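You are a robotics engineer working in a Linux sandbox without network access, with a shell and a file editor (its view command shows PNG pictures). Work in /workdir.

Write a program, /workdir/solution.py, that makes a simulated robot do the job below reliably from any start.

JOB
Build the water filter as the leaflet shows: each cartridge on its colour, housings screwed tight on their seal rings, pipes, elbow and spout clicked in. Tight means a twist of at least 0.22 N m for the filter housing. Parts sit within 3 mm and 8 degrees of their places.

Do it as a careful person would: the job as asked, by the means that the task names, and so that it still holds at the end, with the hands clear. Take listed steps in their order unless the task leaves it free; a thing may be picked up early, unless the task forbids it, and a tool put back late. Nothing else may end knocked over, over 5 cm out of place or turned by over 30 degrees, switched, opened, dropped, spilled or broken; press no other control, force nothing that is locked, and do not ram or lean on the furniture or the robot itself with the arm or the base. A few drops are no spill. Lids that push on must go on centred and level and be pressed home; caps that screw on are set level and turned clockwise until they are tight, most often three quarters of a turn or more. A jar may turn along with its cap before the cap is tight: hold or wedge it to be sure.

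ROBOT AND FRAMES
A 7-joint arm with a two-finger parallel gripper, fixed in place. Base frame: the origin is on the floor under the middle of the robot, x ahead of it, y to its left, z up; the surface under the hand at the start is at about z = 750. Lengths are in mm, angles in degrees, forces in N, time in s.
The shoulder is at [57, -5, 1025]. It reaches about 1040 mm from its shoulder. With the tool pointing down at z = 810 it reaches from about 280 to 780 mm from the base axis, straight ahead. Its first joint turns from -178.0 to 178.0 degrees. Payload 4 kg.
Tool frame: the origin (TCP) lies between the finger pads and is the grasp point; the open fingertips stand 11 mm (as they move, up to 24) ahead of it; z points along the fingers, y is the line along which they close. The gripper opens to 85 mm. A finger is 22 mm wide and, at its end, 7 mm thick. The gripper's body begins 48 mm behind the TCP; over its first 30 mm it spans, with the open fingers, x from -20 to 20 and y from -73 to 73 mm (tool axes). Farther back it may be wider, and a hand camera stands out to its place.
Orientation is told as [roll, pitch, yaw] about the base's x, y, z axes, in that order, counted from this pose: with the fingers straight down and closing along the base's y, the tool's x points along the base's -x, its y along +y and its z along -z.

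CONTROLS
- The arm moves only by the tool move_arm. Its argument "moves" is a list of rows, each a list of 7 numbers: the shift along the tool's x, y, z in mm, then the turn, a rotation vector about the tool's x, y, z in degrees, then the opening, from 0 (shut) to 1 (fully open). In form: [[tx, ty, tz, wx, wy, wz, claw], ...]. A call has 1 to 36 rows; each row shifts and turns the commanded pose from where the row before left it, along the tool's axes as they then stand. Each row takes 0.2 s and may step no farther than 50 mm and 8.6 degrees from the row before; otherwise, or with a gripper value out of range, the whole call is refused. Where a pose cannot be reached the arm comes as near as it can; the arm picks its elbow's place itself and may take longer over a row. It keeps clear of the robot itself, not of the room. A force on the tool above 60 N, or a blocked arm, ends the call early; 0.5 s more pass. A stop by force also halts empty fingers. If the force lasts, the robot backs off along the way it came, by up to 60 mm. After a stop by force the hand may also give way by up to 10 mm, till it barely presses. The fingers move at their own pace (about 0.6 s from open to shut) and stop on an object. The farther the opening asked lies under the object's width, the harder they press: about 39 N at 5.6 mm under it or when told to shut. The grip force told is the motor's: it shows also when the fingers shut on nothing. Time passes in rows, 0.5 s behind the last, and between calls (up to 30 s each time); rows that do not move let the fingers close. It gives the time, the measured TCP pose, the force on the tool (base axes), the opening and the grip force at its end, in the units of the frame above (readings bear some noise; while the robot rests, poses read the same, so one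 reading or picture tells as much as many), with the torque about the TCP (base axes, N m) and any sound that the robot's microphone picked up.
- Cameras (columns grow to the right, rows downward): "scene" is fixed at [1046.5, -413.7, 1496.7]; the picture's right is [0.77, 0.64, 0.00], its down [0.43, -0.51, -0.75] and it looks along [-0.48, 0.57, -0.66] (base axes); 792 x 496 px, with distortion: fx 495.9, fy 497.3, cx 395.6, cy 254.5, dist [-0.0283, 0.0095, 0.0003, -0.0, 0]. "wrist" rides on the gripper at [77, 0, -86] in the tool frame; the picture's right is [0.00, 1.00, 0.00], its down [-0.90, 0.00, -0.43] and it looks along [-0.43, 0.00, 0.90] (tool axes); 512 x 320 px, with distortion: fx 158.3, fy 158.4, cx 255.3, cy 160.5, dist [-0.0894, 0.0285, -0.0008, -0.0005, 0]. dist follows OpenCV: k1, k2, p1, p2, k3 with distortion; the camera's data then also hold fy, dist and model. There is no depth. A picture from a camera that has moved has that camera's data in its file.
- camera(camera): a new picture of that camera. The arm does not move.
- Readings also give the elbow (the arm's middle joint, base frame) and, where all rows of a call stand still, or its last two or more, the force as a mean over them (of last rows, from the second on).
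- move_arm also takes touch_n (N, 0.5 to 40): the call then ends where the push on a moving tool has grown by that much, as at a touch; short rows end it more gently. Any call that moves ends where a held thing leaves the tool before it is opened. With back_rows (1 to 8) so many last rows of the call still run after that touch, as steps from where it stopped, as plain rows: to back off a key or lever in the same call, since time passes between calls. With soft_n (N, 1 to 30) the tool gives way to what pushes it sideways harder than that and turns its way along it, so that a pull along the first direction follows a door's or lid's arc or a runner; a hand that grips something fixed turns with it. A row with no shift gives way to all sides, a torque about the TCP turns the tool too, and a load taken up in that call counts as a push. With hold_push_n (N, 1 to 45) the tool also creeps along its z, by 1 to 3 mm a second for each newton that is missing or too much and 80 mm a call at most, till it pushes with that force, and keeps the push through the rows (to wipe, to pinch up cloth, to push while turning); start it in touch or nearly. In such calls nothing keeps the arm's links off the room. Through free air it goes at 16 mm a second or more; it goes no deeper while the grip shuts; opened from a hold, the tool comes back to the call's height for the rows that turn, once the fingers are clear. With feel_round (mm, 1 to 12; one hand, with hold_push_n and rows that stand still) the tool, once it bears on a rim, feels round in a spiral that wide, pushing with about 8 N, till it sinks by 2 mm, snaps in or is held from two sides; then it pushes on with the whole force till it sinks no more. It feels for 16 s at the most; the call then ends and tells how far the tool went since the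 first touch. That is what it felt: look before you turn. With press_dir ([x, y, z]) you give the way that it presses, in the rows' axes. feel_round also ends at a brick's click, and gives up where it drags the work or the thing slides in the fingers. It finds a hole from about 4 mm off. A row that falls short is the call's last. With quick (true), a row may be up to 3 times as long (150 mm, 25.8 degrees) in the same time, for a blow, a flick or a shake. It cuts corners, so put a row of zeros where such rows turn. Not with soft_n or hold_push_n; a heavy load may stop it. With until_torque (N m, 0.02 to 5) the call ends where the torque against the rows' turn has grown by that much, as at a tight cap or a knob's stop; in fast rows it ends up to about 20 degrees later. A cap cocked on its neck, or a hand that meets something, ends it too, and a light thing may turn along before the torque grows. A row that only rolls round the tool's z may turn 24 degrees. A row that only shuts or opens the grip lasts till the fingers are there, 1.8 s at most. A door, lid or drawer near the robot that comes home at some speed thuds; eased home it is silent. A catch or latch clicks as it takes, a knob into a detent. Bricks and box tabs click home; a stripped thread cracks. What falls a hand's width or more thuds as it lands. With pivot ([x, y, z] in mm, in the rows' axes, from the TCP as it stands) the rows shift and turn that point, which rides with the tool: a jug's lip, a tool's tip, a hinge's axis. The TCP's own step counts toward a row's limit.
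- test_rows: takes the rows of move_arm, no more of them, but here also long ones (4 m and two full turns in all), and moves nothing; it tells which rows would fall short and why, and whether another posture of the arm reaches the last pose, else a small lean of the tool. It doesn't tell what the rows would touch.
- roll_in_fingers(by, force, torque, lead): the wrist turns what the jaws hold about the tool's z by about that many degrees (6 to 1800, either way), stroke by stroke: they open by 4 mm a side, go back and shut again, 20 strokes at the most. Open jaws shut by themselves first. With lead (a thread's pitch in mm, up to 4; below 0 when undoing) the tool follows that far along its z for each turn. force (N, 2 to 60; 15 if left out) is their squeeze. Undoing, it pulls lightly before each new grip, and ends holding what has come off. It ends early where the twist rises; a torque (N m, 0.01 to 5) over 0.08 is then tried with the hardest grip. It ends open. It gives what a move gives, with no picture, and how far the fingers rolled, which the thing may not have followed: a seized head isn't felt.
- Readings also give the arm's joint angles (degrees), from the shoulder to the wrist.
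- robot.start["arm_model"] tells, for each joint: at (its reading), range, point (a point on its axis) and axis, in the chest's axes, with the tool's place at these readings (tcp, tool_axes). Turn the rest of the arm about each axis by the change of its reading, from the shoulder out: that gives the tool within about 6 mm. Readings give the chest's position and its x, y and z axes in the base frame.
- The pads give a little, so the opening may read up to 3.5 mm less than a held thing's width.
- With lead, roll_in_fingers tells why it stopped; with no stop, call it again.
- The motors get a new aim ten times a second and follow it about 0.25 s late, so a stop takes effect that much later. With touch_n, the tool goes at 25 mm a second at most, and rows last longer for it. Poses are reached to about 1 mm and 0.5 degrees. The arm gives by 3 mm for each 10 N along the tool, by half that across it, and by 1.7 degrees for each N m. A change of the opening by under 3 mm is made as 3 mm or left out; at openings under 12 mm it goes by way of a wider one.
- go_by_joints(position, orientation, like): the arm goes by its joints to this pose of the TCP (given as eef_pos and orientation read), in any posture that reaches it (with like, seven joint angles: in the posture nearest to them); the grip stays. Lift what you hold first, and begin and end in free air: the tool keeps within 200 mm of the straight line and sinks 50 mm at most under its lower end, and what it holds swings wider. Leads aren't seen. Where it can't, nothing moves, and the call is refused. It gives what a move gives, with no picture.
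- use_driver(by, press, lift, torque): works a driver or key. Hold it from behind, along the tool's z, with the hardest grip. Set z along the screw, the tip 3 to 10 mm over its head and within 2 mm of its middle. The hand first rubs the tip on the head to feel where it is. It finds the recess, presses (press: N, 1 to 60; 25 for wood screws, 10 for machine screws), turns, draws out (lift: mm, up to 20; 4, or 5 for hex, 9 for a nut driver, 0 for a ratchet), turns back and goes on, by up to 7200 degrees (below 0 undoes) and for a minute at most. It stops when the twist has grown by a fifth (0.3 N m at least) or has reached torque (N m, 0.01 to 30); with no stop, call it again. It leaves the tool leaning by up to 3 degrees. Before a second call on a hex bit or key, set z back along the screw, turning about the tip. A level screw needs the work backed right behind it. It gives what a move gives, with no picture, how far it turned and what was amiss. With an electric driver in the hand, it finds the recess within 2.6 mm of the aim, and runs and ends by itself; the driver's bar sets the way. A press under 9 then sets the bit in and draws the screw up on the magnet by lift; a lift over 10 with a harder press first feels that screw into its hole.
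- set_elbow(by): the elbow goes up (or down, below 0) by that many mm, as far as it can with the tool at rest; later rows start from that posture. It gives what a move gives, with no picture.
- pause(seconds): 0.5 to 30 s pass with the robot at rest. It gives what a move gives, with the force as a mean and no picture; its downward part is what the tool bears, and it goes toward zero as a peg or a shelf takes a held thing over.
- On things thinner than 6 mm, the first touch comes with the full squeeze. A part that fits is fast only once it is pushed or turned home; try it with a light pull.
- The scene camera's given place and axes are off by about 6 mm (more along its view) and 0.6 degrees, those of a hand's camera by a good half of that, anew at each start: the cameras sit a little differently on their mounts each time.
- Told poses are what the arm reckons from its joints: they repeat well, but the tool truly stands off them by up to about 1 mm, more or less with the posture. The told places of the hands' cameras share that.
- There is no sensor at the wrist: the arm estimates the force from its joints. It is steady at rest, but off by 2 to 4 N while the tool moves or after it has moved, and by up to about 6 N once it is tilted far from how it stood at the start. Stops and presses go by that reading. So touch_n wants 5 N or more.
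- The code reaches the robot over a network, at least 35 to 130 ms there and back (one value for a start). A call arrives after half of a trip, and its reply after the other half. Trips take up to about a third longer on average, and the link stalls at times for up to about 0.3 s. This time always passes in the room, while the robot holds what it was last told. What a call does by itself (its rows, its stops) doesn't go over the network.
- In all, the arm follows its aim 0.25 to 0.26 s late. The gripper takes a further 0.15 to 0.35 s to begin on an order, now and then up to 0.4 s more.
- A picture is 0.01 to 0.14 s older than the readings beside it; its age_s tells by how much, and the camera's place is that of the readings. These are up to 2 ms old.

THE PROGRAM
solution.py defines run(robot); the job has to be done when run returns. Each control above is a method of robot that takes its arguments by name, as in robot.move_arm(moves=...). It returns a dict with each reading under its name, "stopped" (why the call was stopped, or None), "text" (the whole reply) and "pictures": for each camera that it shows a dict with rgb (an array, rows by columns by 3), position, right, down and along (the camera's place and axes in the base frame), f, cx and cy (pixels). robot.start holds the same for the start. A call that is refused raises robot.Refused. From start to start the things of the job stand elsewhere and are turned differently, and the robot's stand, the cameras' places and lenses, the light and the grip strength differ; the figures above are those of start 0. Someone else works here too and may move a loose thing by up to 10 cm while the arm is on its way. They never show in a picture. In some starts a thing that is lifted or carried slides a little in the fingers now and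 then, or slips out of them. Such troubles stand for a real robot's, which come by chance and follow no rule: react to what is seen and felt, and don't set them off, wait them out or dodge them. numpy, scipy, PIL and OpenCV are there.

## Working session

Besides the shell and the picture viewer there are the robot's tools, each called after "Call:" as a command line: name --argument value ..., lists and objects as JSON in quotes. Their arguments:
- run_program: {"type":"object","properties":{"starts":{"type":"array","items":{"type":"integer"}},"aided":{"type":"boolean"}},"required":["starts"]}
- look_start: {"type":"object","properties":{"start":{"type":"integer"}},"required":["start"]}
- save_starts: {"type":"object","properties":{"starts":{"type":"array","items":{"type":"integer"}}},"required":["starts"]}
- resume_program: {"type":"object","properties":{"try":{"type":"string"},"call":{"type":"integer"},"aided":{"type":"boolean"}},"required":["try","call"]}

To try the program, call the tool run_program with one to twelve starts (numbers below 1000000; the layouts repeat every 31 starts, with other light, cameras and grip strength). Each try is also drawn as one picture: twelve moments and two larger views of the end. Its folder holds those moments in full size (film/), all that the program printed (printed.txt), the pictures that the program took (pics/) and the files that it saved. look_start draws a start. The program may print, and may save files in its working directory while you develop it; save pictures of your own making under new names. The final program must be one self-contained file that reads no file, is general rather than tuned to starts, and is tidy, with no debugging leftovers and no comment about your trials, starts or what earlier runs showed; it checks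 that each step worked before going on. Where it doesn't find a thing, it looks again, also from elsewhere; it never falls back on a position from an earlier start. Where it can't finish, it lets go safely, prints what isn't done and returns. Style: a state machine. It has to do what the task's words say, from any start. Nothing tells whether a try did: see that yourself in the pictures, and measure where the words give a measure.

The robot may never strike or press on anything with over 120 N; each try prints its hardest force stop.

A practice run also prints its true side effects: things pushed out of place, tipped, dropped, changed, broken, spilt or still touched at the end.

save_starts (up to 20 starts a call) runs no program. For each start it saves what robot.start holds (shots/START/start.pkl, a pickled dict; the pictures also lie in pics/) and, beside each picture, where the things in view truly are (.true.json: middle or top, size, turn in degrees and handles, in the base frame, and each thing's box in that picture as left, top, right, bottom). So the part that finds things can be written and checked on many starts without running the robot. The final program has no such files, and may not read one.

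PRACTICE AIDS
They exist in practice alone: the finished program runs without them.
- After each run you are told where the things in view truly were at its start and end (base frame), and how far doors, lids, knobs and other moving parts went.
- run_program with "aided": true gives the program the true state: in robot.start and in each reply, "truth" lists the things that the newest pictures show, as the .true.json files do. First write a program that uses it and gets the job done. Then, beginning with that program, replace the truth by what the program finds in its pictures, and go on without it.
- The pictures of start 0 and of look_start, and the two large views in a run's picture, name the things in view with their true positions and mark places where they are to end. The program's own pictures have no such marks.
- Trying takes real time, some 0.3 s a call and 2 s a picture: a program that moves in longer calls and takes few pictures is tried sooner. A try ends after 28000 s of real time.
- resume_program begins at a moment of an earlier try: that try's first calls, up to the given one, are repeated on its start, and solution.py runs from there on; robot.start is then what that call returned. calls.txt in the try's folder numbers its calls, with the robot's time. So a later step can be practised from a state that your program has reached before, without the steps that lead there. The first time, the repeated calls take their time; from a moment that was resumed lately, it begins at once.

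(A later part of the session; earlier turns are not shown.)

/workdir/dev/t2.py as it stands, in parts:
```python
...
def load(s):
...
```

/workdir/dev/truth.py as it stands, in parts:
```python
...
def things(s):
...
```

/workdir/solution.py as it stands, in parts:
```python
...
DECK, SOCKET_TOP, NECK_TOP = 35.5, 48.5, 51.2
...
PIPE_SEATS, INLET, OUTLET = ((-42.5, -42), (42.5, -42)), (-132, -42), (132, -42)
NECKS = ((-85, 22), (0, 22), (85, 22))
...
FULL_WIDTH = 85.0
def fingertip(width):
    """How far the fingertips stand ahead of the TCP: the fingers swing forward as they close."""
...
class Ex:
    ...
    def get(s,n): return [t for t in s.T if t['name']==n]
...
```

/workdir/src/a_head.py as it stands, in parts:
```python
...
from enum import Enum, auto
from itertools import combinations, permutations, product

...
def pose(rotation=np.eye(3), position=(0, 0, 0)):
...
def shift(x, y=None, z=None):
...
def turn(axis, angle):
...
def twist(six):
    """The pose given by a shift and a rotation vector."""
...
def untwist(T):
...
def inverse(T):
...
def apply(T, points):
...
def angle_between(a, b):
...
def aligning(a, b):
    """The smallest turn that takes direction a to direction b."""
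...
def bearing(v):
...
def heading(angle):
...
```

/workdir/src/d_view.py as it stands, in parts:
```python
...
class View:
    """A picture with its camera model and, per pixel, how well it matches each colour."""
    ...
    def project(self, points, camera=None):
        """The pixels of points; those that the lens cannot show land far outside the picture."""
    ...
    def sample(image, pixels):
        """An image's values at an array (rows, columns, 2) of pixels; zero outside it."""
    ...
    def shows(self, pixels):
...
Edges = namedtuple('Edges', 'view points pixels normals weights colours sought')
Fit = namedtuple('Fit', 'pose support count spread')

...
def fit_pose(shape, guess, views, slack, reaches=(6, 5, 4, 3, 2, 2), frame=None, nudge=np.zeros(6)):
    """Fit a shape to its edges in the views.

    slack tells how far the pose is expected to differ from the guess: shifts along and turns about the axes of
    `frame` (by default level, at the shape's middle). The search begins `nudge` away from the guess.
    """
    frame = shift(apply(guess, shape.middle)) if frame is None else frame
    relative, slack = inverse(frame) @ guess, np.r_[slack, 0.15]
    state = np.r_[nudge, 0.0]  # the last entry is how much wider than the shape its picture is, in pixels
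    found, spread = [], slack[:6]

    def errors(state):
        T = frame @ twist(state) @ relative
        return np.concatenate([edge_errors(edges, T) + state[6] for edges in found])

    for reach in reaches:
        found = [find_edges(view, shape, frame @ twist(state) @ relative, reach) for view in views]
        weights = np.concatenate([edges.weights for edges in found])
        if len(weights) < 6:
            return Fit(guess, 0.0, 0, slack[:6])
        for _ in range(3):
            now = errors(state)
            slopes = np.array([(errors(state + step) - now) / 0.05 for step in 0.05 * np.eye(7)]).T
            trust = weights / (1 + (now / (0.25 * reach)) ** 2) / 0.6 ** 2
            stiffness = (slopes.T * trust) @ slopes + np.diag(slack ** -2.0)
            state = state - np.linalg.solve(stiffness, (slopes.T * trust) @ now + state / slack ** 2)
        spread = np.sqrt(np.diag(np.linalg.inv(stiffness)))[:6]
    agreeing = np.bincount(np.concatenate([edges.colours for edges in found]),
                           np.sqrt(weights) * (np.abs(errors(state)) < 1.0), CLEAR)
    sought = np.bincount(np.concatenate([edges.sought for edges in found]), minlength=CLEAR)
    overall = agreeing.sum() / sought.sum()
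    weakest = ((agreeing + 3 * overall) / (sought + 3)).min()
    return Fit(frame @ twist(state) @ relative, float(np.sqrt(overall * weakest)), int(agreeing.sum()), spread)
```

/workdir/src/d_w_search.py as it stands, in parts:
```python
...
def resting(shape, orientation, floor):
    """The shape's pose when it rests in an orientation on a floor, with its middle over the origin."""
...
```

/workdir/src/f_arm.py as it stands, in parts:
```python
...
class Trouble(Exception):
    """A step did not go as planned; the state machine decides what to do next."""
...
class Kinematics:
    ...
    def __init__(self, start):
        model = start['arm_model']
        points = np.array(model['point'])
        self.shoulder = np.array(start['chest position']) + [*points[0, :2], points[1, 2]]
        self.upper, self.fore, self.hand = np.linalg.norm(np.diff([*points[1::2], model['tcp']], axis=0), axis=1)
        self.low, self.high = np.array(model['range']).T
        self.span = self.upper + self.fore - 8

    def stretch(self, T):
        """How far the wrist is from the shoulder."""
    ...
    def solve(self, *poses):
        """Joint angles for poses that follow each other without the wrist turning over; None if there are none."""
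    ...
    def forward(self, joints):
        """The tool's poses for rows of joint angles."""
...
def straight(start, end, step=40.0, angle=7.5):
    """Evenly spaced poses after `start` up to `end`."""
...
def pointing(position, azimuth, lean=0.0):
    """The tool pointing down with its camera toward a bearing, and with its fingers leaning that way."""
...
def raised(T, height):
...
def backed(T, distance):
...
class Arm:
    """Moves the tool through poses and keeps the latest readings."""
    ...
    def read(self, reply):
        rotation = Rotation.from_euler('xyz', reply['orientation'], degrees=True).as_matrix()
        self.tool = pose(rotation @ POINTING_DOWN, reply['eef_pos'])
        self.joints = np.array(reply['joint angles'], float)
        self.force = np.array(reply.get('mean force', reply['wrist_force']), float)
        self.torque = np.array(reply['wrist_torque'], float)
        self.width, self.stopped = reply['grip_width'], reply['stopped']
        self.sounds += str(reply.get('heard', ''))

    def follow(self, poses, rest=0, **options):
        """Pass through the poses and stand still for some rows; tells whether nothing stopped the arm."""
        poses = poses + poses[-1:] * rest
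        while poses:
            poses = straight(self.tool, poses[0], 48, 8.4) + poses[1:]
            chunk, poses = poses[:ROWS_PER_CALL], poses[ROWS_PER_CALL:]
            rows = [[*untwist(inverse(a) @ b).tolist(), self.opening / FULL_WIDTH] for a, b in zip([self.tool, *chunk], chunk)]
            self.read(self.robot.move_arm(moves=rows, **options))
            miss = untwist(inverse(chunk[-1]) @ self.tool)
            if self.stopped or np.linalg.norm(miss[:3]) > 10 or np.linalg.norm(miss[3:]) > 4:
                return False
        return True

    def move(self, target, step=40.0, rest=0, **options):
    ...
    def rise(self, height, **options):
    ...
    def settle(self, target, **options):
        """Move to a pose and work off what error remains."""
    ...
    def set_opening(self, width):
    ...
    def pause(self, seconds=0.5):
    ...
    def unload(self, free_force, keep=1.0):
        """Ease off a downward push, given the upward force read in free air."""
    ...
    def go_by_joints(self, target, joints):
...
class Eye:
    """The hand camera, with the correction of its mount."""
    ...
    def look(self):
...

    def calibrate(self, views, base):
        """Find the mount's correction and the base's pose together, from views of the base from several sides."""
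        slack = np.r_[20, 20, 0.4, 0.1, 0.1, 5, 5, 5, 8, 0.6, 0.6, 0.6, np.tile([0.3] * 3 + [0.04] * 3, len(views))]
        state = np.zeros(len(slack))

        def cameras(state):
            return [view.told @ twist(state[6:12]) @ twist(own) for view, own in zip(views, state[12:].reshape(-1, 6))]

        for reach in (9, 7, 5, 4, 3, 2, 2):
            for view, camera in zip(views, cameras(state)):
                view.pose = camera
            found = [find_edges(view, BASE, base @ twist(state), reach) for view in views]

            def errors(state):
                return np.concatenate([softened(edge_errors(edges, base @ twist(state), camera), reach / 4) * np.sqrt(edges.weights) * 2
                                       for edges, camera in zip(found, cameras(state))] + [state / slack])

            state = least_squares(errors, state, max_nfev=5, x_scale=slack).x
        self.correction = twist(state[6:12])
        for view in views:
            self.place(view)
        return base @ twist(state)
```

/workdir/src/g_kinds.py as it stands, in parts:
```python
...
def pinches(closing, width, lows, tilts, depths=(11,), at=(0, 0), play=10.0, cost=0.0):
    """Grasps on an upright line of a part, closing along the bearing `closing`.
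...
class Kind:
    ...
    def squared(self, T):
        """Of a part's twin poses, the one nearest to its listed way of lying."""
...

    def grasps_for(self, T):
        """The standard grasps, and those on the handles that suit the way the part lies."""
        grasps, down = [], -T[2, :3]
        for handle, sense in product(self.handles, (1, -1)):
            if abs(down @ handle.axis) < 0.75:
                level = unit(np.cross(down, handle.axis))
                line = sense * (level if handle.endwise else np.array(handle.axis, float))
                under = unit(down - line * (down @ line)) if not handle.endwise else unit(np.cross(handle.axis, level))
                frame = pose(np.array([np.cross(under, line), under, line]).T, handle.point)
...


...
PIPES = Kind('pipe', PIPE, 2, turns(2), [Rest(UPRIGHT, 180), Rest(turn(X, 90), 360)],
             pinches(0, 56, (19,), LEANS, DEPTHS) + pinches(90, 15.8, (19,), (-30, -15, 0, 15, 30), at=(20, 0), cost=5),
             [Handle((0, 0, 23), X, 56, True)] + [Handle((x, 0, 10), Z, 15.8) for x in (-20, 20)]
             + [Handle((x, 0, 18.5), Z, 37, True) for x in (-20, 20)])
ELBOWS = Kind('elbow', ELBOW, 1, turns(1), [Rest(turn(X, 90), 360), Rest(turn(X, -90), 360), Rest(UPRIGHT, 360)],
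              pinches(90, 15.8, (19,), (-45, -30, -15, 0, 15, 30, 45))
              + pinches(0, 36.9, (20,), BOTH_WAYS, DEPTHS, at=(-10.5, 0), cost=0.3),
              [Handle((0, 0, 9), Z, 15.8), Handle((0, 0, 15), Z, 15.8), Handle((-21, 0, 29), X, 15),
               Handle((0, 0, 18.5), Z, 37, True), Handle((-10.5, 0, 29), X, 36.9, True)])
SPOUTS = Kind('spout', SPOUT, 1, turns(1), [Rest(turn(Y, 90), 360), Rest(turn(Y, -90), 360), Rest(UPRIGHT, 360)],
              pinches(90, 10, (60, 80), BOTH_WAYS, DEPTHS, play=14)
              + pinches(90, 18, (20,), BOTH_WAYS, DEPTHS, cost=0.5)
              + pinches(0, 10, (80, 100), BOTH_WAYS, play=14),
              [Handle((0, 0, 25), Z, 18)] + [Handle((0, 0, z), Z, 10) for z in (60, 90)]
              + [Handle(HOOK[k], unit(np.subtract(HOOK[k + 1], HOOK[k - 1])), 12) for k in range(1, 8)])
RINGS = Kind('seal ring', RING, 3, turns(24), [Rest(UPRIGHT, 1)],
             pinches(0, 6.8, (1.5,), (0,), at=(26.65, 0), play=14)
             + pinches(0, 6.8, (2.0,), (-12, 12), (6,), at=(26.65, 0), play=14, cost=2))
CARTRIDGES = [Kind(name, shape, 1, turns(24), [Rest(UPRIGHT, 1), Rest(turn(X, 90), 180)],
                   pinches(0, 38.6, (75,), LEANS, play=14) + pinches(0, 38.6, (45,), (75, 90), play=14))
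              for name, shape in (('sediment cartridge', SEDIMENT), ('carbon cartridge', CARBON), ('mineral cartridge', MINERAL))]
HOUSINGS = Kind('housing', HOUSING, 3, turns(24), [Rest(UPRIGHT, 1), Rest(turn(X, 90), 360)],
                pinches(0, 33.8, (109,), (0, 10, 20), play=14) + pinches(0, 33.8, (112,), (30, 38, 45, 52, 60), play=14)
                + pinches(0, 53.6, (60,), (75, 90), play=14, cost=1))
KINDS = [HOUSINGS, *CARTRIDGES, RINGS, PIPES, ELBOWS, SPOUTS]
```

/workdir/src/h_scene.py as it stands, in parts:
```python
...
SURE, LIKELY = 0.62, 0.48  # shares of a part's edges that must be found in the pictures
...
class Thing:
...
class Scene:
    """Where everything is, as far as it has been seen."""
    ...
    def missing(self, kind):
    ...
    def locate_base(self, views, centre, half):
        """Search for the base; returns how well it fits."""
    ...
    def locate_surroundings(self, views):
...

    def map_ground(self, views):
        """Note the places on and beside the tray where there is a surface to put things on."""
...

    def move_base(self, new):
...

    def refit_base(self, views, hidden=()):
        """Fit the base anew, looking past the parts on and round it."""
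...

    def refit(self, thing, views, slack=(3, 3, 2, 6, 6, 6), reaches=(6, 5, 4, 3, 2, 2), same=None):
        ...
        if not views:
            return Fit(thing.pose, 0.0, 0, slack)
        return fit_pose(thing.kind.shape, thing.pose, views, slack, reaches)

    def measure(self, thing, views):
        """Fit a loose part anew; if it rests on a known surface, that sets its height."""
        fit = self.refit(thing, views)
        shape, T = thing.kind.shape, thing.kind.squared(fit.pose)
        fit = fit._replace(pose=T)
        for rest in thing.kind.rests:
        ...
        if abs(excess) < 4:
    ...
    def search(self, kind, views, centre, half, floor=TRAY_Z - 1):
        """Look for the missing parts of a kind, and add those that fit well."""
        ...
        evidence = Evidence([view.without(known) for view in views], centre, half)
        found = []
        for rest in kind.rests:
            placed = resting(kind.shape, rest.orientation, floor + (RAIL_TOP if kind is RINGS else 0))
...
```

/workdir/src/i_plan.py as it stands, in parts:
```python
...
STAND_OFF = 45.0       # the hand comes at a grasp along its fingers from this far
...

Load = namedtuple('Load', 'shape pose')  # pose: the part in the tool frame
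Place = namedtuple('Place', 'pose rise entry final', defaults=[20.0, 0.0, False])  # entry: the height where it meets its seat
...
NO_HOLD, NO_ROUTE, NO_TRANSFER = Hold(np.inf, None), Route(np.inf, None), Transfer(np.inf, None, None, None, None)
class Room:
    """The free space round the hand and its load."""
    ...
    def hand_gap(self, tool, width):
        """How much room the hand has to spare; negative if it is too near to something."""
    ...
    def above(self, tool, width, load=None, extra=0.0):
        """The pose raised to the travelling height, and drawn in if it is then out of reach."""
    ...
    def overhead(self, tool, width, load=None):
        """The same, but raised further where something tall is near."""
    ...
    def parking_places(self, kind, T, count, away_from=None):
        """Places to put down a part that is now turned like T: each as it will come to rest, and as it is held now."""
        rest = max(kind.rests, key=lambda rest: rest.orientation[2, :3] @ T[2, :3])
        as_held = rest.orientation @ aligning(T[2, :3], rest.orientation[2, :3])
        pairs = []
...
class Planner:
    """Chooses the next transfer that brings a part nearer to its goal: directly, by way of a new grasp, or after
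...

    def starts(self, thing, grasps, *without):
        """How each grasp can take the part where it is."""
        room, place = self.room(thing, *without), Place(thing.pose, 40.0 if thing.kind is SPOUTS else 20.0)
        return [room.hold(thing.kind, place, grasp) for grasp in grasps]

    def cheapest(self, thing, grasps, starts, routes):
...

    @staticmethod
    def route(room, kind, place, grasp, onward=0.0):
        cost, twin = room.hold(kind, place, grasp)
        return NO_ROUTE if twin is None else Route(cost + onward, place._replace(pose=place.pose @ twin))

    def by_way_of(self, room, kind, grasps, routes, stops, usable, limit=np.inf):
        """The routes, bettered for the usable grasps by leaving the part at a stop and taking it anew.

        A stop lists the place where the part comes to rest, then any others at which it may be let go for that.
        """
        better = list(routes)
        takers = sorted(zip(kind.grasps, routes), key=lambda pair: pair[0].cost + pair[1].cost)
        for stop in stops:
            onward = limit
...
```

```bash
cd /workdir; python3 - <<'E'
p='src/f_arm.py'; s=open(p).read()
s=s.replace('''            poses = straight(self.tool, poses[0], 48, 8.4) + poses[1:]
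''','''            poses = [T for a, b in zip([self.tool, *poses], poses) for T in straight(a, b, 48, 8.4)]
''')
open(p,'w').write(s)
p='src/d_view.py'; s=open(p).read()
s=s.replace("Fit = namedtuple('Fit', 'pose support count spread')","Fit = namedtuple('Fit', 'pose support sought')  # support: the share of the sought edges that was found in place")
s=s.replace("    found, spread = [], slack[:6]\n","    found = []\n")
s=s.replace("            return Fit(guess, 0.0, 0, slack[:6])","            return Fit(guess, 0.0, sum(len(edges.sought) for edges in found))")
s=s.replace("        spread = np.sqrt(np.diag(np.linalg.inv(stiffness)))[:6]\n","")
s=s.replace("float(np.sqrt(overall * weakest)), int(agreeing.sum()), spread)","float(np.sqrt(overall * weakest)), int(sought.sum()))")
open(p,'w').write(s)
p='src/h_scene.py'; s=open(p).read()
s=s.replace("return Fit(thing.pose, 0.0, 0, slack)","return Fit(thing.pose, 0.0, 0)")
open(p,'w').write(s)
E
cat > src/j_move.py <<'E'
# ---------------------------------------------------------------------------------------------- moving about


class Mover:
    """Takes the hand, and the part that it holds, from place to place and looks at things."""

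    def __init__(self, arm, eye, scene):
        self.arm, self.eye, self.scene = arm, eye, scene
        self.carried = self.load = None

    def room(self):
        return Room(self.scene, self.arm.kinematics, self.carried)

    def holds(self):
        return self.load is not None and self.arm.width > max(2.5, self.load.width - 6)

    def require(self, arrived):
        if self.load and not self.holds():
            raise Trouble(f'the {self.carried.kind.name} slipped out of the fingers')
        if not arrived:
            raise Trouble(f'a move ended early: {self.arm.stopped or "out of reach"}')

    def travel(self, target):
        """Rise, swing over at the travelling height and come down to the target."""
        arm, room = self.arm, self.room()
        step = 25.0 if self.load else 40.0
        high, end = (room.overhead(T, arm.width, self.load) for T in (arm.tool, target))
        solved = arm.kinematics.solve(end)
        if solved is None:
            raise Trouble('the place is out of reach')
        if np.linalg.norm(high[:3, 3] - arm.tool[:3, 3]) > 3:
            self.require(arm.move(high, step) or np.linalg.norm(arm.force) < 15)
        count = int(max(np.abs(solved[0] - arm.joints).max() / 6.5, np.linalg.norm(end[:3, 3] - arm.tool[:3, 3]) / step)) + 1
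        shares = np.linspace(0, 1, count + 1)[:, None]
        path = arm.kinematics.forward(arm.joints + shares * (solved[0] - arm.joints))
        offset = untwist(inverse(path[0]) @ arm.tool)
        path = [room.overhead(T @ twist(offset * (1 - share)), arm.width, self.load) for T, share in zip(path[1:-1], shares[1:])]
        if not arm.follow(path + [end]):
            self.require(np.linalg.norm(arm.force) < 15)
            self.require(arm.move(room.overhead(raised(arm.tool, 50), arm.width, self.load), step) or np.linalg.norm(arm.force) < 15)
            self.require(arm.go_by_joints(room.overhead(raised(end, 50), arm.width, self.load), solved[0]))
            self.require(arm.move(end, step))
        if end[2, 3] > target[2, 3] + 0.5:
            self.require(arm.move(target, step))
        self.require(True)

    def viewpoint(self, point, height, aside=0.0, azimuth=0.0, leans=(0, 15, 30, 45)):
        """A tool pose whose camera looks down on a point, from a little to its side."""
        radial = bearing(point)
        for lean in leans:
            tool = pointing((0, 0, 0), radial + azimuth, lean)
            camera = point + height * (Z - np.tan(np.radians(lean - 8)) * heading(radial + azimuth)) + aside * heading(radial + 90)
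            tool = shift(camera - (tool @ self.eye.mount)[:3, 3]) @ tool
            if self.arm.kinematics.stretch(tool) < self.arm.kinematics.span - 10:
                break
        return self.room().overhead(tool, self.arm.width, self.load)

    def look_at(self, point, height=240.0, **options):
        self.travel(self.viewpoint(point, height, **options))
        return self.eye.look()

    def take(self, thing, grasp):
        """Close the fingers on a part that lies between them."""
        self.arm.set_opening(0)
        self.arm.pause()
        if not -4.5 < self.arm.width - grasp.width < 4:
            self.arm.set_opening(grasp.opening)
            raise Trouble(f'the fingers closed to {self.arm.width:.0f} mm, not on the {thing.kind.name}')
        held = inverse(self.arm.tool) @ thing.pose
        self.carried, self.load = thing, Load(thing.kind.shape, shift(0, -(held @ grasp.pose)[1, 3], 0) @ held, self.arm.width)

    def let_go(self, opening):
        """Open the fingers and draw them back."""
        self.carried.pose = self.arm.tool @ self.load.pose
        self.carried = self.load = None
        self.arm.set_opening(opening)
        self.require(self.arm.move(backed(self.arm.tool, STAND_OFF), 12))


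E
cat > src/k_machine.py <<'E'
# ---------------------------------------------------------------------------------------------- the job

PUSH = 32.0          # the firmest push on a plug
TIGHT = 0.4          # N m; the twist that a housing is screwed to
PITCH = 3.0
MOST_TROUBLES, MOST_TRANSFERS = 8, 14

# Heights over the base's foot: where a part ends, where it is let go, and where it meets its seat; and its free way above.
Seating = namedtuple('Seating', 'home release rim rise')
PLUGGED = Seating(40.0, 40.0, SOCKET_TOP, 25.0)
STANDING = Seating(45.8, 45.8, SOCKET_TOP, 20.0)
SLIPPED_ON = Seating(DECK, NECK_TOP, NECK_TOP, 20.0)
LOWERED_IN = Seating(DECK, DECK, NECK_TOP, 35.0)
SCREWED_ON = Seating(40.5, 49.6, NECK_TOP, 98.0)
Step = namedtuple('Step', 'kind at seating')

HELD, SLID = (0.8, 0.4, 0.8, 1.2, 2.0, 1.2), (6, 1, 6, 5, 15, 5)  # slack of a part's pose in the fingers


class State(Enum):
    FIND_KIT = auto()
    SURVEY = auto()
    NEXT_STEP = auto()
    LOCATE = auto()
    PLAN = auto()
    PICK = auto()
    CARRY = auto()
    SEAT = auto()
    SET_DOWN = auto()
    CHECK = auto()
    PRESS_RING = auto()
    SCREW = auto()
    INSPECT = auto()
    RECOVER = auto()
    GIVE_UP = auto()
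    END = auto()


class Builder:
    """The state machine: each state is the method of its name and returns the next state."""

    def __init__(self, robot):
        self.robot = robot
        self.arm, self.scene = Arm(robot), Scene()
        self.eye = Eye(self.arm)
        self.mover = Mover(self.arm, self.eye, self.scene)
        self.planner = Planner(self.scene, self.arm.kinematics)
        self.steps, self.done = None, []  # done: the parts that are in place, in the order of the steps
        self.part = self.transfer = self.origin = None
        self.views = []
        self.troubles = self.transfers = 0

    def run(self):
        state = State.FIND_KIT
        while state is not State.END:
            try:
                state = getattr(self, state.name.lower())()
            except (Trouble, self.robot.Refused) as trouble:
                print(f'{state.name}: {trouble}')
                self.troubles += 1
                state = State.END if state is State.GIVE_UP else State.GIVE_UP if self.troubles > MOST_TROUBLES else State.RECOVER

    @property
    def step(self):
        return self.steps[len(self.done)]

    def seat_pose(self, step, height):
        return self.scene.base @ shift(*step.at, height)

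    def place_for(self, seating, yaw=0.0):
        T = self.seat_pose(self.step, seating.release) @ turn(Z, yaw)
        return Place(T, seating.rise, seating.rim - seating.release, seating is self.step.seating)

    # ------------------------------------------------------------------ finding things

    def find_kit(self):
        """Find the base, set the hand camera right by it, and read the order of the cartridges off its necks."""
        arm, scene, mover = self.arm, self.scene, self.mover
        overview = View(self.robot.camera(camera='scene')['pictures']['scene'])
        fit = scene.locate_base([overview], (450, 0), 750)
        radial = bearing(fit.pose[:3, 3] if fit.support > LIKELY else arm.tool[:3, 3])
        high = pointing(430 * heading(radial) + 1100 * Z, radial)
        mover.require(arm.go_by_joints(high, arm.kinematics.solve(high)[0]))
        views = [self.eye.look()]
        self.eye.white = views[0].white
        if fit.support < LIKELY or self.troubles:
            for side in (-50, 50, 0):
                mover.travel(turn(Z, side) @ high)
                views.append(self.eye.look())
            fit = scene.locate_base(views, (450, 0), 750)
        scene.base = fit.pose
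        scene.locate_surroundings(views + [overview])
        deck = apply(scene.base, (0, 0, DECK))
        self.views = [mover.look_at(deck, 225, azimuth=azimuth, leans=(lean,))
                      for azimuth, lean in ((115, 0), (0, 0), (0, 35), (-110, 0), (-110, -20))]
        scene.base = scene.locate_base(self.views, deck, 120).pose
        self.views += self.sweep()
        scene.base = self.eye.calibrate(self.views, scene.base)
        if scene.refit_base(self.views[:5]).support < SURE:
            raise Trouble('the base is not found')
        scene.locate_surroundings(self.views)
        scene.map_ground(self.views)
        self.steps = ([Step(PIPES, at, PLUGGED) for at in PIPE_SEATS] + [Step(ELBOWS, INLET, PLUGGED)]
                      + [Step(RINGS, at, SLIPPED_ON) for at in NECKS]
                      + [Step(kind, at, LOWERED_IN) for kind, at in zip(scene.neck_colours(self.views[:5]), NECKS)]
                      + [Step(HOUSINGS, at, SCREWED_ON) for at in NECKS] + [Step(SPOUTS, OUTLET, PLUGGED)])
        self.find_parts()
        return State.NEXT_STEP

    def sweep(self, xs=(-340, -170, 0, 170, 340), ys=(-80, 90), height=300):
        """Views of the tray from a grid of places above it."""
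        places = [(x, y, 0) for k, x in enumerate(xs) for y in ys[::(-1) ** k]]
        return [self.mover.look_at(apply(self.scene.tray, place), height) for place in places]

    def find_parts(self):
        scene = self.scene
        scene.things = [thing for thing in scene.things if thing.mounted]
        for floor, centre, half in ((TRAY_Z - 1, scene.tray, 600), (TRAY_Z + DECK, scene.base, 180)):
            for kind in KINDS:
                if scene.missing(kind):
                    scene.search(kind, self.views, centre[:3, 3], half, floor)
        self.part = None

    def survey(self):
        """Find the base and the loose parts anew; look from further places if one is missing."""
        scene = self.scene
        self.arm.set_opening(FULL_WIDTH)
        self.views = self.sweep()
        fit = scene.refit_base(self.views)
        if fit.support < LIKELY:
            fit = max(fit, scene.locate_base(self.views, scene.tray[:3, 3], 500), key=lambda each: each.support)
        scene.move_base(fit.pose)
        self.find_parts()
        if any(scene.missing(kind) for kind in KINDS):
            self.views += self.sweep((480, 255, 85, -85, -255, -480), (-150, 0, 200), 250)
            self.find_parts()
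        if len(self.done) < len(self.steps) and not scene.loose(self.step.kind):
            self.troubles += 2
            raise Trouble(f'no {self.step.kind.name} is found')
        return State.NEXT_STEP

    def next_step(self):
        if len(self.done) == len(self.steps):
            return State.INSPECT
        loose = self.scene.loose(self.step.kind)
        if not loose:
            return State.SURVEY
        home = self.seat_pose(self.step, 0)[:2, 3]
        at_seat = [thing for thing in loose if np.linalg.norm(thing.pose[:2, 3] - home) < 25]
        self.part = min(at_seat or loose, key=self.planner.ease)
        return State.LOCATE

    def locate(self):
        """Measure the step's part closely, and see whether the parts round it are still where they were."""
        scene, part = self.scene, self.part
        self.arm.set_opening(FULL_WIDTH)
        centre = part.middle
        self.views = [self.mover.look_at(np.r_[centre[:2], TRAY_Z], aside=aside, height=250) for aside in (80, -80)]
        lost = []
        for thing in [thing for thing in scene.things if not thing.mounted and np.linalg.norm(thing.middle - centre) < 260]:
            fit = scene.measure(thing, self.views)
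            if fit.support > LIKELY:
                thing.pose = fit.pose
            elif thing is part or (fit.support < 0.25 and fit.sought > 40):
                lost.append(thing)
        scene.things = [thing for thing in scene.things if thing not in lost]
        for thing in lost:
            scene.search(thing.kind, self.views, thing.middle, 170)
        if any(scene.missing(thing.kind) for thing in lost):
            raise Trouble(f'a {lost[0].kind.name} is no longer where it was')
        return State.NEXT_STEP if part in lost else State.PLAN

    # ------------------------------------------------------------------ moving a part

    def plan(self):
        self.transfers += 1
        if self.transfers > MOST_TRANSFERS:
            return State.GIVE_UP
        step = self.step
        stations = [self.place_for(STANDING, yaw) for yaw in range(0, 360, 30)] if step.kind in (ELBOWS, SPOUTS) else []
        self.transfer = self.planner.plan(self.part, self.place_for(step.seating), stations)
        if self.transfer is NO_TRANSFER:
            raise Trouble(f'the {step.kind.name} cannot be taken')
        return State.PICK

    def pick(self):
        """Look once more from just before the part, then take it and lift it."""
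        arm, scene, mover = self.arm, self.scene, self.mover
        _, thing, grasp, twin, _ = self.transfer
        arm.set_opening(grasp.opening)
        planned = thing.pose @ twin @ grasp.pose
        mover.travel(backed(planned, STAND_OFF))
        view = self.eye.look()
        fit = scene.measure(thing, self.views + [view], square=False)
        near = scene.refit(Thing(thing.kind, fit.pose), [view], (0.7, 0.7, 0.5, 1, 1, 1), (3, 2), thing)
        if near.support < 0.33:
            self.troubles += 1
            return State.LOCATE
        thing.pose = fit.pose @ twin
        tool = thing.pose @ grasp.pose
        if self.planner.room(thing).hand_gap(tool, grasp.opening) < -1:
            self.views.append(view)
            return State.PLAN
        try:
            mover.require(arm.move(backed(tool, 14)) and arm.settle(tool, touch_n=9))
            mover.take(thing, grasp)
            self.origin = Place(thing.pose)
            mover.require(arm.rise(self.planner.lift(thing.kind), step=8))
        except Trouble:
            self.planner.failed.append((thing.kind, grasp))
            raise
        self.grip = mover.load.pose
        return State.CARRY

    def examine_load(self):
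        """Measure how the part sits in the fingers, and where the base is if the picture shows it well."""
        mover, view = self.mover, self.eye.look()
        mover.require(True)
        shape, guess = mover.load.shape, view.tool @ self.grip
        pads = view.tool @ shift(0, 0, fingertip(self.arm.width) - 6)
        fit = fit_pose(shape, guess, [view], HELD, (4, 3, 2, 2), pads)
        if fit.support < 0.75:
            nudges = [np.array([x, 0, z, 0, tilt, 0]) for x, z, tilt in
                      ((0, 0, 0), (5, 0, 0), (-5, 0, 0), (0, 5, 0), (0, 10, 0), (0, 0, 12), (0, 0, -12), (0, 0, 25), (0, 0, -25))]
            slid = max((fit_pose(shape, guess, [view], SLID, frame=pads, nudge=nudge) for nudge in nudges), key=lambda each: each.support)
            if slid.support > max(fit.support + 0.12, 0.4):
                fit, self.grip = slid, inverse(view.tool) @ slid.pose
        mover.load = mover.load._replace(pose=inverse(view.tool) @ fit.pose)
        mover.carried.pose = fit.pose
        return view

    def goal_tool(self):
        return self.transfer.place.pose @ inverse(self.mover.load.pose)

    def align(self, height):
        """Look at the part and the base together, and bring the part over its seat at a height above its goal."""
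        scene, place = self.scene, self.transfer.place
        fit = scene.refit_base([self.examine_load()])
        if fit.support < 0.4 and fit.sought > 60:
            raise Trouble('the base is no longer where it was')
        if fit.support > 0.4:
            self.transfer = self.transfer._replace(place=place._replace(pose=fit.pose @ inverse(scene.base) @ place.pose))
            scene.move_base(fit.pose)
        self.check_room()
        self.mover.require(self.arm.settle(raised(self.goal_tool(), height), touch_n=9))

    def check_room(self):
        if self.mover.room().hand_gap(self.goal_tool(), self.arm.width) < -2.5:
            raise Trouble('the part sits too badly in the fingers')

    def carry(self):
        place = self.transfer.place
        self.examine_load()
        self.check_room()
        self.mover.travel(raised(self.goal_tool(), place.rise))
        return State.SEAT if place.final or place.entry else State.SET_DOWN

    def set_down(self):
        """Lower the part until it touches, and let it go."""
        arm, mover = self.arm, self.mover
        self.examine_load()
        goal = self.goal_tool()
        mover.require(arm.move(raised(goal, 8), touch_n=8))
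        free = self.free_force()
        arm.move(raised(goal, -6), step=1.5, touch_n=5)
        arm.unload(free)
        mover.require(True)
        thing = mover.carried
        mover.let_go(max(self.transfer.grasp.opening, arm.width + 10))
        thing.pose = thing.kind.lying(thing.pose, self.scene.floor(thing.middle))
        return State.LOCATE

    # ------------------------------------------------------------------ seating a part

    def free_force(self):
        self.arm.pause()
        return self.arm.force[2]

    def seat(self):
        arm, mover, kind = self.arm, self.mover, self.step.kind
        entry, final = self.transfer.place.entry, self.transfer.place.final
        if kind is HOUSINGS:
            self.align(self.transfer.place.rise)
            mover.require(arm.move(raised(self.goal_tool(), entry + 7), 10, touch_n=9))
        else:
            self.align(entry + 7)
        self.align(entry + 3)
        goal, free = self.goal_tool(), self.free_force()
        arm.move(raised(goal, -3 if kind is RINGS else -1.5 if final else 0), step=1.5, touch_n=6)
        if entry and arm.tool[2, 3] - goal[2, 3] > max(entry - 2.5, entry / 2):
            self.feel_for_seat(goal, free)
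        if final and self.step.seating is PLUGGED:
            self.click_in(free)
        arm.unload(free)
        mover.require(True)
        mover.let_go(max(self.transfer.grasp.opening, arm.width + 8))
        return State.CHECK if final else State.LOCATE

    def feel_for_seat(self, goal, free):
        """The part stands on the rim of its seat: feel round for the opening."""
        arm, rim = self.arm, self.arm.tool[2, 3]
        arm.follow([arm.tool] * 3, hold_push_n=7, feel_round=4, press_dir=(-arm.tool[2, :3]).tolist())
        arm.unload(free)
        self.mover.require(True)
        if arm.tool[2, 3] > rim - 1.5 and arm.tool[2, 3] > goal[2, 3] + 2:
            raise Trouble(f'the {self.step.kind.name} does not go into its seat')
        arm.move(raised(arm.tool, goal[2, 3] - 1 - arm.tool[2, 3]), step=1.5, touch_n=6)

    def click_in(self, free):
        arm = self.arm
        for _ in range(12):
            arm.rise(-3, rest=2)
            push = arm.force[2] - free
            if push > (15 if 'snap' in arm.sounds else PUSH) or not self.mover.holds():
                break
        if 'snap' not in arm.sounds:
            arm.unload(free)
            raise Trouble(f'the {self.step.kind.name} does not click in')

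    def seen_at_seat(self, step, part, views, heights):
        """The best fit of a part near its seat, and how far that is from its place: shift and turn."""
        homes = [self.seat_pose(step, 0) @ twin for twin in step.kind.twins]
        home = min(homes, key=lambda T: np.linalg.norm(untwist(inverse(T) @ part.pose)[3:]))
        fits = [self.scene.refit(Thing(step.kind, raised(home, height)), views, (1.5, 1.5, 2, 4, 4, 4), (4, 3, 2, 2), part)
                for height in heights]
        fit = max(fits, key=lambda each: each.support)
        return fit, untwist(inverse(raised(home, heights[0])) @ fit.pose)

    def look_at_seat(self, step, part, first=()):
        views = list(first) + [self.mover.look_at(self.seat_pose(step, DECK)[:3, 3], 225, aside=aside) for aside in (90, -90)[len(first):]]
        fit = self.scene.refit_base(views)
        if fit.support > LIKELY:
            self.scene.move_base(fit.pose)
        return views

    def check(self):
        """See that the part is in its seat."""
        step, part = self.step, self.part
        views = self.look_at_seat(step, part, [self.eye.look()])
        heights = [step.seating.release] if step.kind is HOUSINGS else [DECK, DECK + 6, DECK + 12, NECK_TOP] if step.kind is RINGS \
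            else [step.seating.home]
        fit, miss = self.seen_at_seat(step, part, views, heights)
        part.pose = fit.pose
        if fit.support < 0.3 or np.hypot(*miss[:2]) > 3:
            raise Trouble(f'the {step.kind.name} is not in its seat')
        if step.kind is HOUSINGS:
            return State.SCREW
        if step.kind is RINGS and miss[2] > 2.5:
            return State.PRESS_RING
        if step.seating is LOWERED_IN and miss[2] > 5:
            raise Trouble(f'the {step.kind.name} stands too high')
        return self.step_done()

    def step_done(self):
        self.part.pose, self.part.mounted = self.seat_pose(self.step, self.step.seating.home), True
        self.done.append(self.part)
        self.troubles = self.transfers = 0
        self.planner.failed.clear()
        self.arm.sounds = ''
        return State.NEXT_STEP

    def press_ring(self):
        """The ring hangs on its neck: push it down with a finger on either side of the neck."""
        arm, mover, room = self.arm, self.mover, self.planner.room(self.part)
        self.transfers += 4
        if self.transfers > MOST_TRANSFERS:
            return State.GIVE_UP
        place = Place(self.seat_pose(self.step, DECK + 5))
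        options = [(room.hold(RINGS, place, grasp), grasp) for grasp in pinches(0, 50.5, (0,), (0, 8, -8), play=0)]
        hold, grasp = min(options, key=lambda option: option[0].cost)
        if hold.twin is None:
            raise Trouble('the ring cannot be reached')
        tool = place.pose @ hold.twin @ grasp.pose
        arm.set_opening(grasp.width + 10)
        arm.set_opening(grasp.width)
        mover.travel(raised(tool, 30))
        mover.require(arm.settle(raised(tool, 18)))
        free = self.free_force()
        arm.move(raised(tool, -2), step=2, touch_n=12)
        arm.unload(free)
        mover.require(arm.rise(STAND_OFF, step=15))
        return State.CHECK

    def strokes(self):
        """Tool poses on the cap, in steps of a clockwise stroke, with the fingers just above the housing's shoulder."""
        room, centre = self.planner.room(self.part), self.seat_pose(self.step, 158)[:3, 3]
        for lean in (0, 8, 15, 22, 30):
            grip = shift(0, 0, 11 * np.sin(np.radians(lean))) @ backed(pointing((0, 0, 0), 0, lean), fingertip(33.8))
            arcs = [[shift(centre) @ turn(Z, bearing(centre) + side * angle) @ grip for angle in np.arange(0, 106, 7.5)] for side in (1, -1)]
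            left, right = (list(takewhile(lambda T: self.arm.kinematics.solve(raised(T, 12)) is not None and room.hand_gap(T, 44) > 0, arc))
                           for arc in arcs)
            if len(left) + len(right) > 16:
                return left[::-1] + right[1:]
        raise Trouble('the housing cannot be reached')

    def screw(self):
        """Turn the housing clockwise, stroke by stroke, until it takes the twist."""
        arm, mover = self.arm, self.mover
        arc = self.strokes()
        turning = [raised(T, -1 - PITCH * 7.5 * k / 360) for k, T in enumerate(arc)]
        arm.set_opening(44)
        mover.travel(raised(arc[0], 30))
        turned = 0.0
        while turned < 2000:
            mover.require(arm.settle(arc[0], touch_n=9))
            arm.set_opening(0)
            if abs(arm.width - 33.3) > 3:
                arm.set_opening(44)
                raise Trouble('the fingers did not close on the cap')
            arm.follow(turning[1:], until_torque=TIGHT)
            stopped = arm.stopped
            reached = int(np.argmin([np.linalg.norm(untwist(inverse(T) @ arm.tool)[3:]) for T in arc]))
            turned += 7.5 * reached
            arm.set_opening(44)
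            if stopped:
                break
            mover.require(arm.follow([raised(T, 2) for T in arc[reached::-1]]))
        mover.require(arm.rise(35, step=12))
        fit, miss = self.seen_at_seat(self.step, self.part, self.look_at_seat(self.step, self.part), [SCREWED_ON.home, 45, 50])
        self.part.pose = fit.pose
        if not stopped or miss[2] > 2.5:
            self.troubles += 2
            return State.GIVE_UP if self.troubles > MOST_TROUBLES else State.SCREW
        return self.step_done()

    # ------------------------------------------------------------------ ending

    def inspect(self):
        self.arm.set_opening(FULL_WIDTH)
        self.mover.travel(self.mover.viewpoint(self.scene.base[:3, 3], 340))
        print('The water filter is built.')
        return State.END

    def recover(self):
        """Put down what the hand holds, get clear of the parts and look at everything anew."""
        arm, mover = self.arm, self.mover
        if mover.holds():
            mover.require(arm.rise(25, step=8))
            self.transfer = self.transfer._replace(place=self.origin)
            mover.travel(raised(self.goal_tool(), self.origin.rise))
            self.set_down()
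        else:
            mover.carried = mover.load = None
            arm.move(backed(arm.tool, 25), 10)
        return State.SURVEY if self.steps else State.FIND_KIT

    def give_up(self):
        names = [step.kind.name for step in self.steps[len(self.done):]] if self.steps else ['everything']
        print('Not done: ' + ', '.join(names))
        self.recover()
        self.mover.travel(self.mover.room().overhead(self.arm.tool, self.arm.width))
        return State.END


def run(robot):
    Builder(robot).run()
E
python3 - <<'E'
p='src/i_plan.py'; s=open(p).read()
s=s.replace("Load = namedtuple('Load', 'shape pose')  # pose: the part in the tool frame","Load = namedtuple('Load', 'shape pose width')  # pose: the part in the tool frame")
s=s.replace('''    def starts(self, thing, grasps, *without):
        """How each grasp can take the part where it is."""
        room, place = self.room(thing, *without), Place(thing.pose, 40.0 if thing.kind is SPOUTS else 20.0)
        return [room.hold(thing.kind, place, grasp) for grasp in grasps]
''','''    @staticmethod
    def lift(kind):
        """How far a part goes straight up to come free of what it stands in."""
        return 40.0 if kind is SPOUTS else 20.0

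    def starts(self, thing, grasps, *without):
        """How each grasp can take the part where it is."""
        room, place = self.room(thing, *without), Place(thing.pose, self.lift(thing.kind))
        return [room.hold(thing.kind, place, grasp) for grasp in grasps]

    def ease(self, thing):
        return min(hold.cost + grasp.cost for grasp, hold in zip(thing.kind.grasps, self.starts(thing, thing.kind.grasps)))
''')
s=s.replace("        rest = max(kind.rests, key=lambda rest: rest.orientation[2, :3] @ T[2, :3])\n","        rest = kind.nearest_rest(T)\n")
open(p,'w').write(s)
p='src/g_kinds.py'; s=open(p).read()
s=s.replace('''    def grasps_for(self, T):''','''    def nearest_rest(self, T):
        return max(self.rests, key=lambda rest: rest.orientation[2, :3] @ T[2, :3])

    def lying(self, T, floor):
        """The pose in which the part comes to rest when it is let go at T."""
        T = self.squared(T)
        orientation = pose(T[:3, :3]) @ aligning(self.nearest_rest(T).orientation[2, :3], T[2, :3])
        return shift(*apply(T, self.shape.middle)[:2], 0) @ resting(self.shape, orientation, floor)

    def grasps_for(self, T):''')
open(p,'w').write(s)
p='src/h_scene.py'; s=open(p).read()
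s=s.replace("    def measure(self, thing, views):","    def measure(self, thing, views, square=True):")
s=s.replace("        shape, T = thing.kind.shape, thing.kind.squared(fit.pose)\n","        shape, T = thing.kind.shape, thing.kind.squared(fit.pose) if square else fit.pose\n")
s=s.replace('''    def map_ground(''','''    def neck_colours(self, views):
        """The kinds of cartridge in the order of the necks, by the colours of the necks' floors."""
        def match(kind, at):
            points = apply(self.base @ shift(*at, DECK), [12 * heading(angle) for angle in range(0, 360, 30)])[None]
            shown = [(view.sample(view.match[kind.shape.colour[0]], view.project(points)), view.shows(view.project(points))) for view in views]
            return sum((value * seen).sum() for value, seen in shown)

        return max(permutations(CARTRIDGES), key=lambda kinds: sum(match(kind, at) for kind, at in zip(kinds, NECKS)))

    def map_ground(''')
open(p,'w').write(s)
p='src/a_head.py'; s=open(p).read()
s=s.replace("from itertools import combinations, permutations, product","from itertools import combinations, permutations, product, takewhile")
open(p,'w').write(s)
p='src/k_machine.py'; s=open(p).read()
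s=s.replace("self.part = self.transfer = self.origin = None","self.part = self.transfer = self.origin = self.grip = None")
open(p,'w').write(s)
E
cat > dev/hooks.py <<'E'


# ======== development hooks (not part of the final program)
import pickle,time,builtins,os,traceback,functools
np.set_printoptions(precision=1,suppress=True,linewidth=220)
LOG=open('log.txt','w'); os.makedirs('v',exist_ok=True); G={'n':0,'t':0,'B':None,'tr':[],'t0':time.time()}
START=int(os.getcwd().split('start')[-1].split('_')[0])
def log(*a): builtins.print('%d|%.0f'%(G.get('calls',0),G['t']),*a,file=LOG,flush=True)
def print(*a):
    log('PRINT',*a); G['tr'].append(('%d:'%len(G['B'].done))+' '.join(map(str,a))[:90])
def f1(v): return '['+' '.join('%.1f'%x for x in v)+']'
def dump_scene(name):
    b=G['B']; sc=b.scene
    pickle.dump(dict(base=sc.base,tray=sc.tray,leaflet=sc.leaflet,ground=sc.ground,things=[(KINDS.index(t.kind),t.pose,t.mounted) for t in sc.things],part=sc.things.index(b.part) if b.part in sc.things else None,done=[sc.things.index(t) for t in b.done],
        order=[KINDS.index(s.kind) for s in b.steps or []],white=b.eye.white,correction=b.eye.correction,told_mount=b.eye.told_mount,kin=b.arm.kinematics.__dict__),open(f'v/{name}.pkl','wb'))
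class Spy:
    def __init__(s,r): s._r=r
    def __getattr__(s,n):
        f=getattr(s._r,n)
        if n in('start','Refused'): return f
        def g(**k):
            r=f(**k); G['calls']=G.get('calls',0)+1
            if n!='camera':
                G['t']=r['t']; o={a:b for a,b in k.items() if a not in('moves','position','orientation','like','press_dir','seconds')}
                log('   .',n[:4],len(k.get('moves',[])),o or '','p',f1(r['eef_pos']),'F',f1(r.get('mean force',r['wrist_force'])),'Mz %.2f w %.1f'%(r['wrist_torque'][2],r['grip_width']),r['stopped'] or '',r.get('heard',''),
                    [l for l in r['text'].split('\n') if 'fe' in l or 'short' in l] if 'feel_round' in k or 'short' in r['text'] else '')
            return r
        return g
def wrap_(cls,name,after):
    f=getattr(cls,name)
    @functools.wraps(f)
    def g(s,*a,**k):
        r=f(s,*a,**k); after(s,r,*a,**k); return r
    setattr(cls,name,g)
def saved(s,v):
    G['n']+=1; v.n=G['n']; d={k:getattr(v,k) for k in('told','pose','tool','width','rgb','focus','centre','lens','white')}; b=G['B']
    d['state']=G.get('state'); d['base']=b.scene.base; d['things']=[(KINDS.index(t.kind),t.pose) for t in b.scene.things]; d['part']=b.scene.things.index(b.part) if b.part in b.scene.things else None
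    if b.mover.load: d['load']=(KINDS.index(b.mover.carried.kind),b.grip)
    pickle.dump(d,open('v/%d.pkl'%v.n,'wb')); log('  view',v.n)
wrap_(Eye,'look',saved)
wrap_(Eye,'calibrate',lambda s,r,*a:log(' cal',untwist(s.correction)))
wrap_(Scene,'measure',lambda s,r,t,*a,**k:(t is G['B'].part or r.support<.55 or k) and log(' measure',t.kind.name,'%.2f/%d'%(r.support,r.sought),'moved',f1(apply(r.pose,t.kind.shape.middle)-t.middle),'at',f1(apply(r.pose,t.kind.shape.middle)),'up',np.round(r.pose[2,:3],2).tolist()))
wrap_(Scene,'refit_base',lambda s,r,*a,**k:log(' base %.2f/%d'%(r.support,r.sought),np.round(untwist(inverse(s.base)@r.pose),2).tolist()))
wrap_(Scene,'search',lambda s,r,k,*a:log(' search',k.name,[f1(t.middle) for t in s.loose(k)],'MISSING'*s.missing(k)))
wrap_(Builder,'seen_at_seat',lambda s,r,*a:log(' atseat %.2f/%d'%(r[0].support,r[0].sought),f1(r[1])))
_refit=Scene.refit
def refit(s,t,views,slack=(3,3,2,6,6,6),*a):
    r=_refit(s,t,views,slack,*a)
    if slack[0]==0.7: log(' near %.2f/%d'%(r.support,r.sought),f1(apply(r.pose,t.kind.shape.middle)-t.middle))
    return r
Scene.refit=refit
_fp=fit_pose
def fit_pose(shape,guess,views,slack,*a,**k):
    r=_fp(shape,guess,views,slack,*a,**k)
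    if slack is HELD or slack is SLID: G.setdefault('fits',[]).append((r.support,r.sought))
    return r
_ex=Builder.examine_load
def ex(s):
    g=s.grip; G['fits']=[]; v=_ex(s); P=shift(0,0,fingertip(s.arm.width)-6); F=G['fits']
    log(' inhand %.2f/%d'%F[0],'loose %.2f'%max(F[1:])[0] if F[1:] else '','SLID' if g is not s.grip else '',f1(untwist(inverse(P)@s.mover.load.pose@inverse(g)@P))); return v
Builder.examine_load=ex
def planned(s,tr,*a):
    dump_scene('plan%d'%G['n'])
    if tr.thing is None: return log(' plan NONE')
    A=tr.thing.pose@tr.twin@tr.grasp.pose; B=tr.place.pose@tr.grasp.pose
    log(' plan',tr.thing.kind.name,'final' if tr.place.final else 'socket' if tr.place.entry else 'park','cost %.1f w%d gc%.1f lean %d>%d'%(tr.cost,tr.grasp.width,tr.grasp.cost,angle_between(A[:3,2],-Z),angle_between(B[:3,2],-Z)),'r %d>%d'%(np.hypot(*A[:2,3]),np.hypot(*B[:2,3])))
wrap_(Planner,'plan',planned)
for st in State:
    if hasattr(Builder,st.name.lower()):
        def mk(n,f):
            def g(s):
                G['state']=n; log(n.upper(),len(s.done),s.step.kind.name if s.steps and len(s.done)<len(s.steps) else '','real %d'%(time.time()-G['t0']))
                if n=='next_step':
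                    dump_scene('step%d'%len(s.done))
                    if 'hook' in G and G['hook'](s): return State.END
                return f(s)
            return g
        setattr(Builder,st.name.lower(),mk(st.name.lower(),getattr(Builder,st.name.lower())))
def run(robot):
    b=G['B']=Builder(Spy(robot))
    try: b.run()
    except Exception: log(traceback.format_exc()); builtins.print(traceback.format_exc()[-600:])
    builtins.print('done %d t=%d real=%d'%(len(b.done),G['t'],time.time()-G['t0']),' | '.join(G['tr']))
E
cat > dev/mk.sh <<'E'
#!/bin/bash
cd /workdir; cat src/[a-z]_*.py dev/hooks.py "$@" > solution.py; python3 -m py_compile solution.py
E
cat > dev/v1.py <<'E'
G['hook']=lambda s:len(s.done)>=4
E
dev/mk.sh dev/v1.py; python3 -c "import pyflakes" 2>&1
```

```text
Traceback (most recent call last):
  File "<string>", line 1, in <module>
    import pyflakes
ModuleNotFoundError: No module named 'pyflakes'
```

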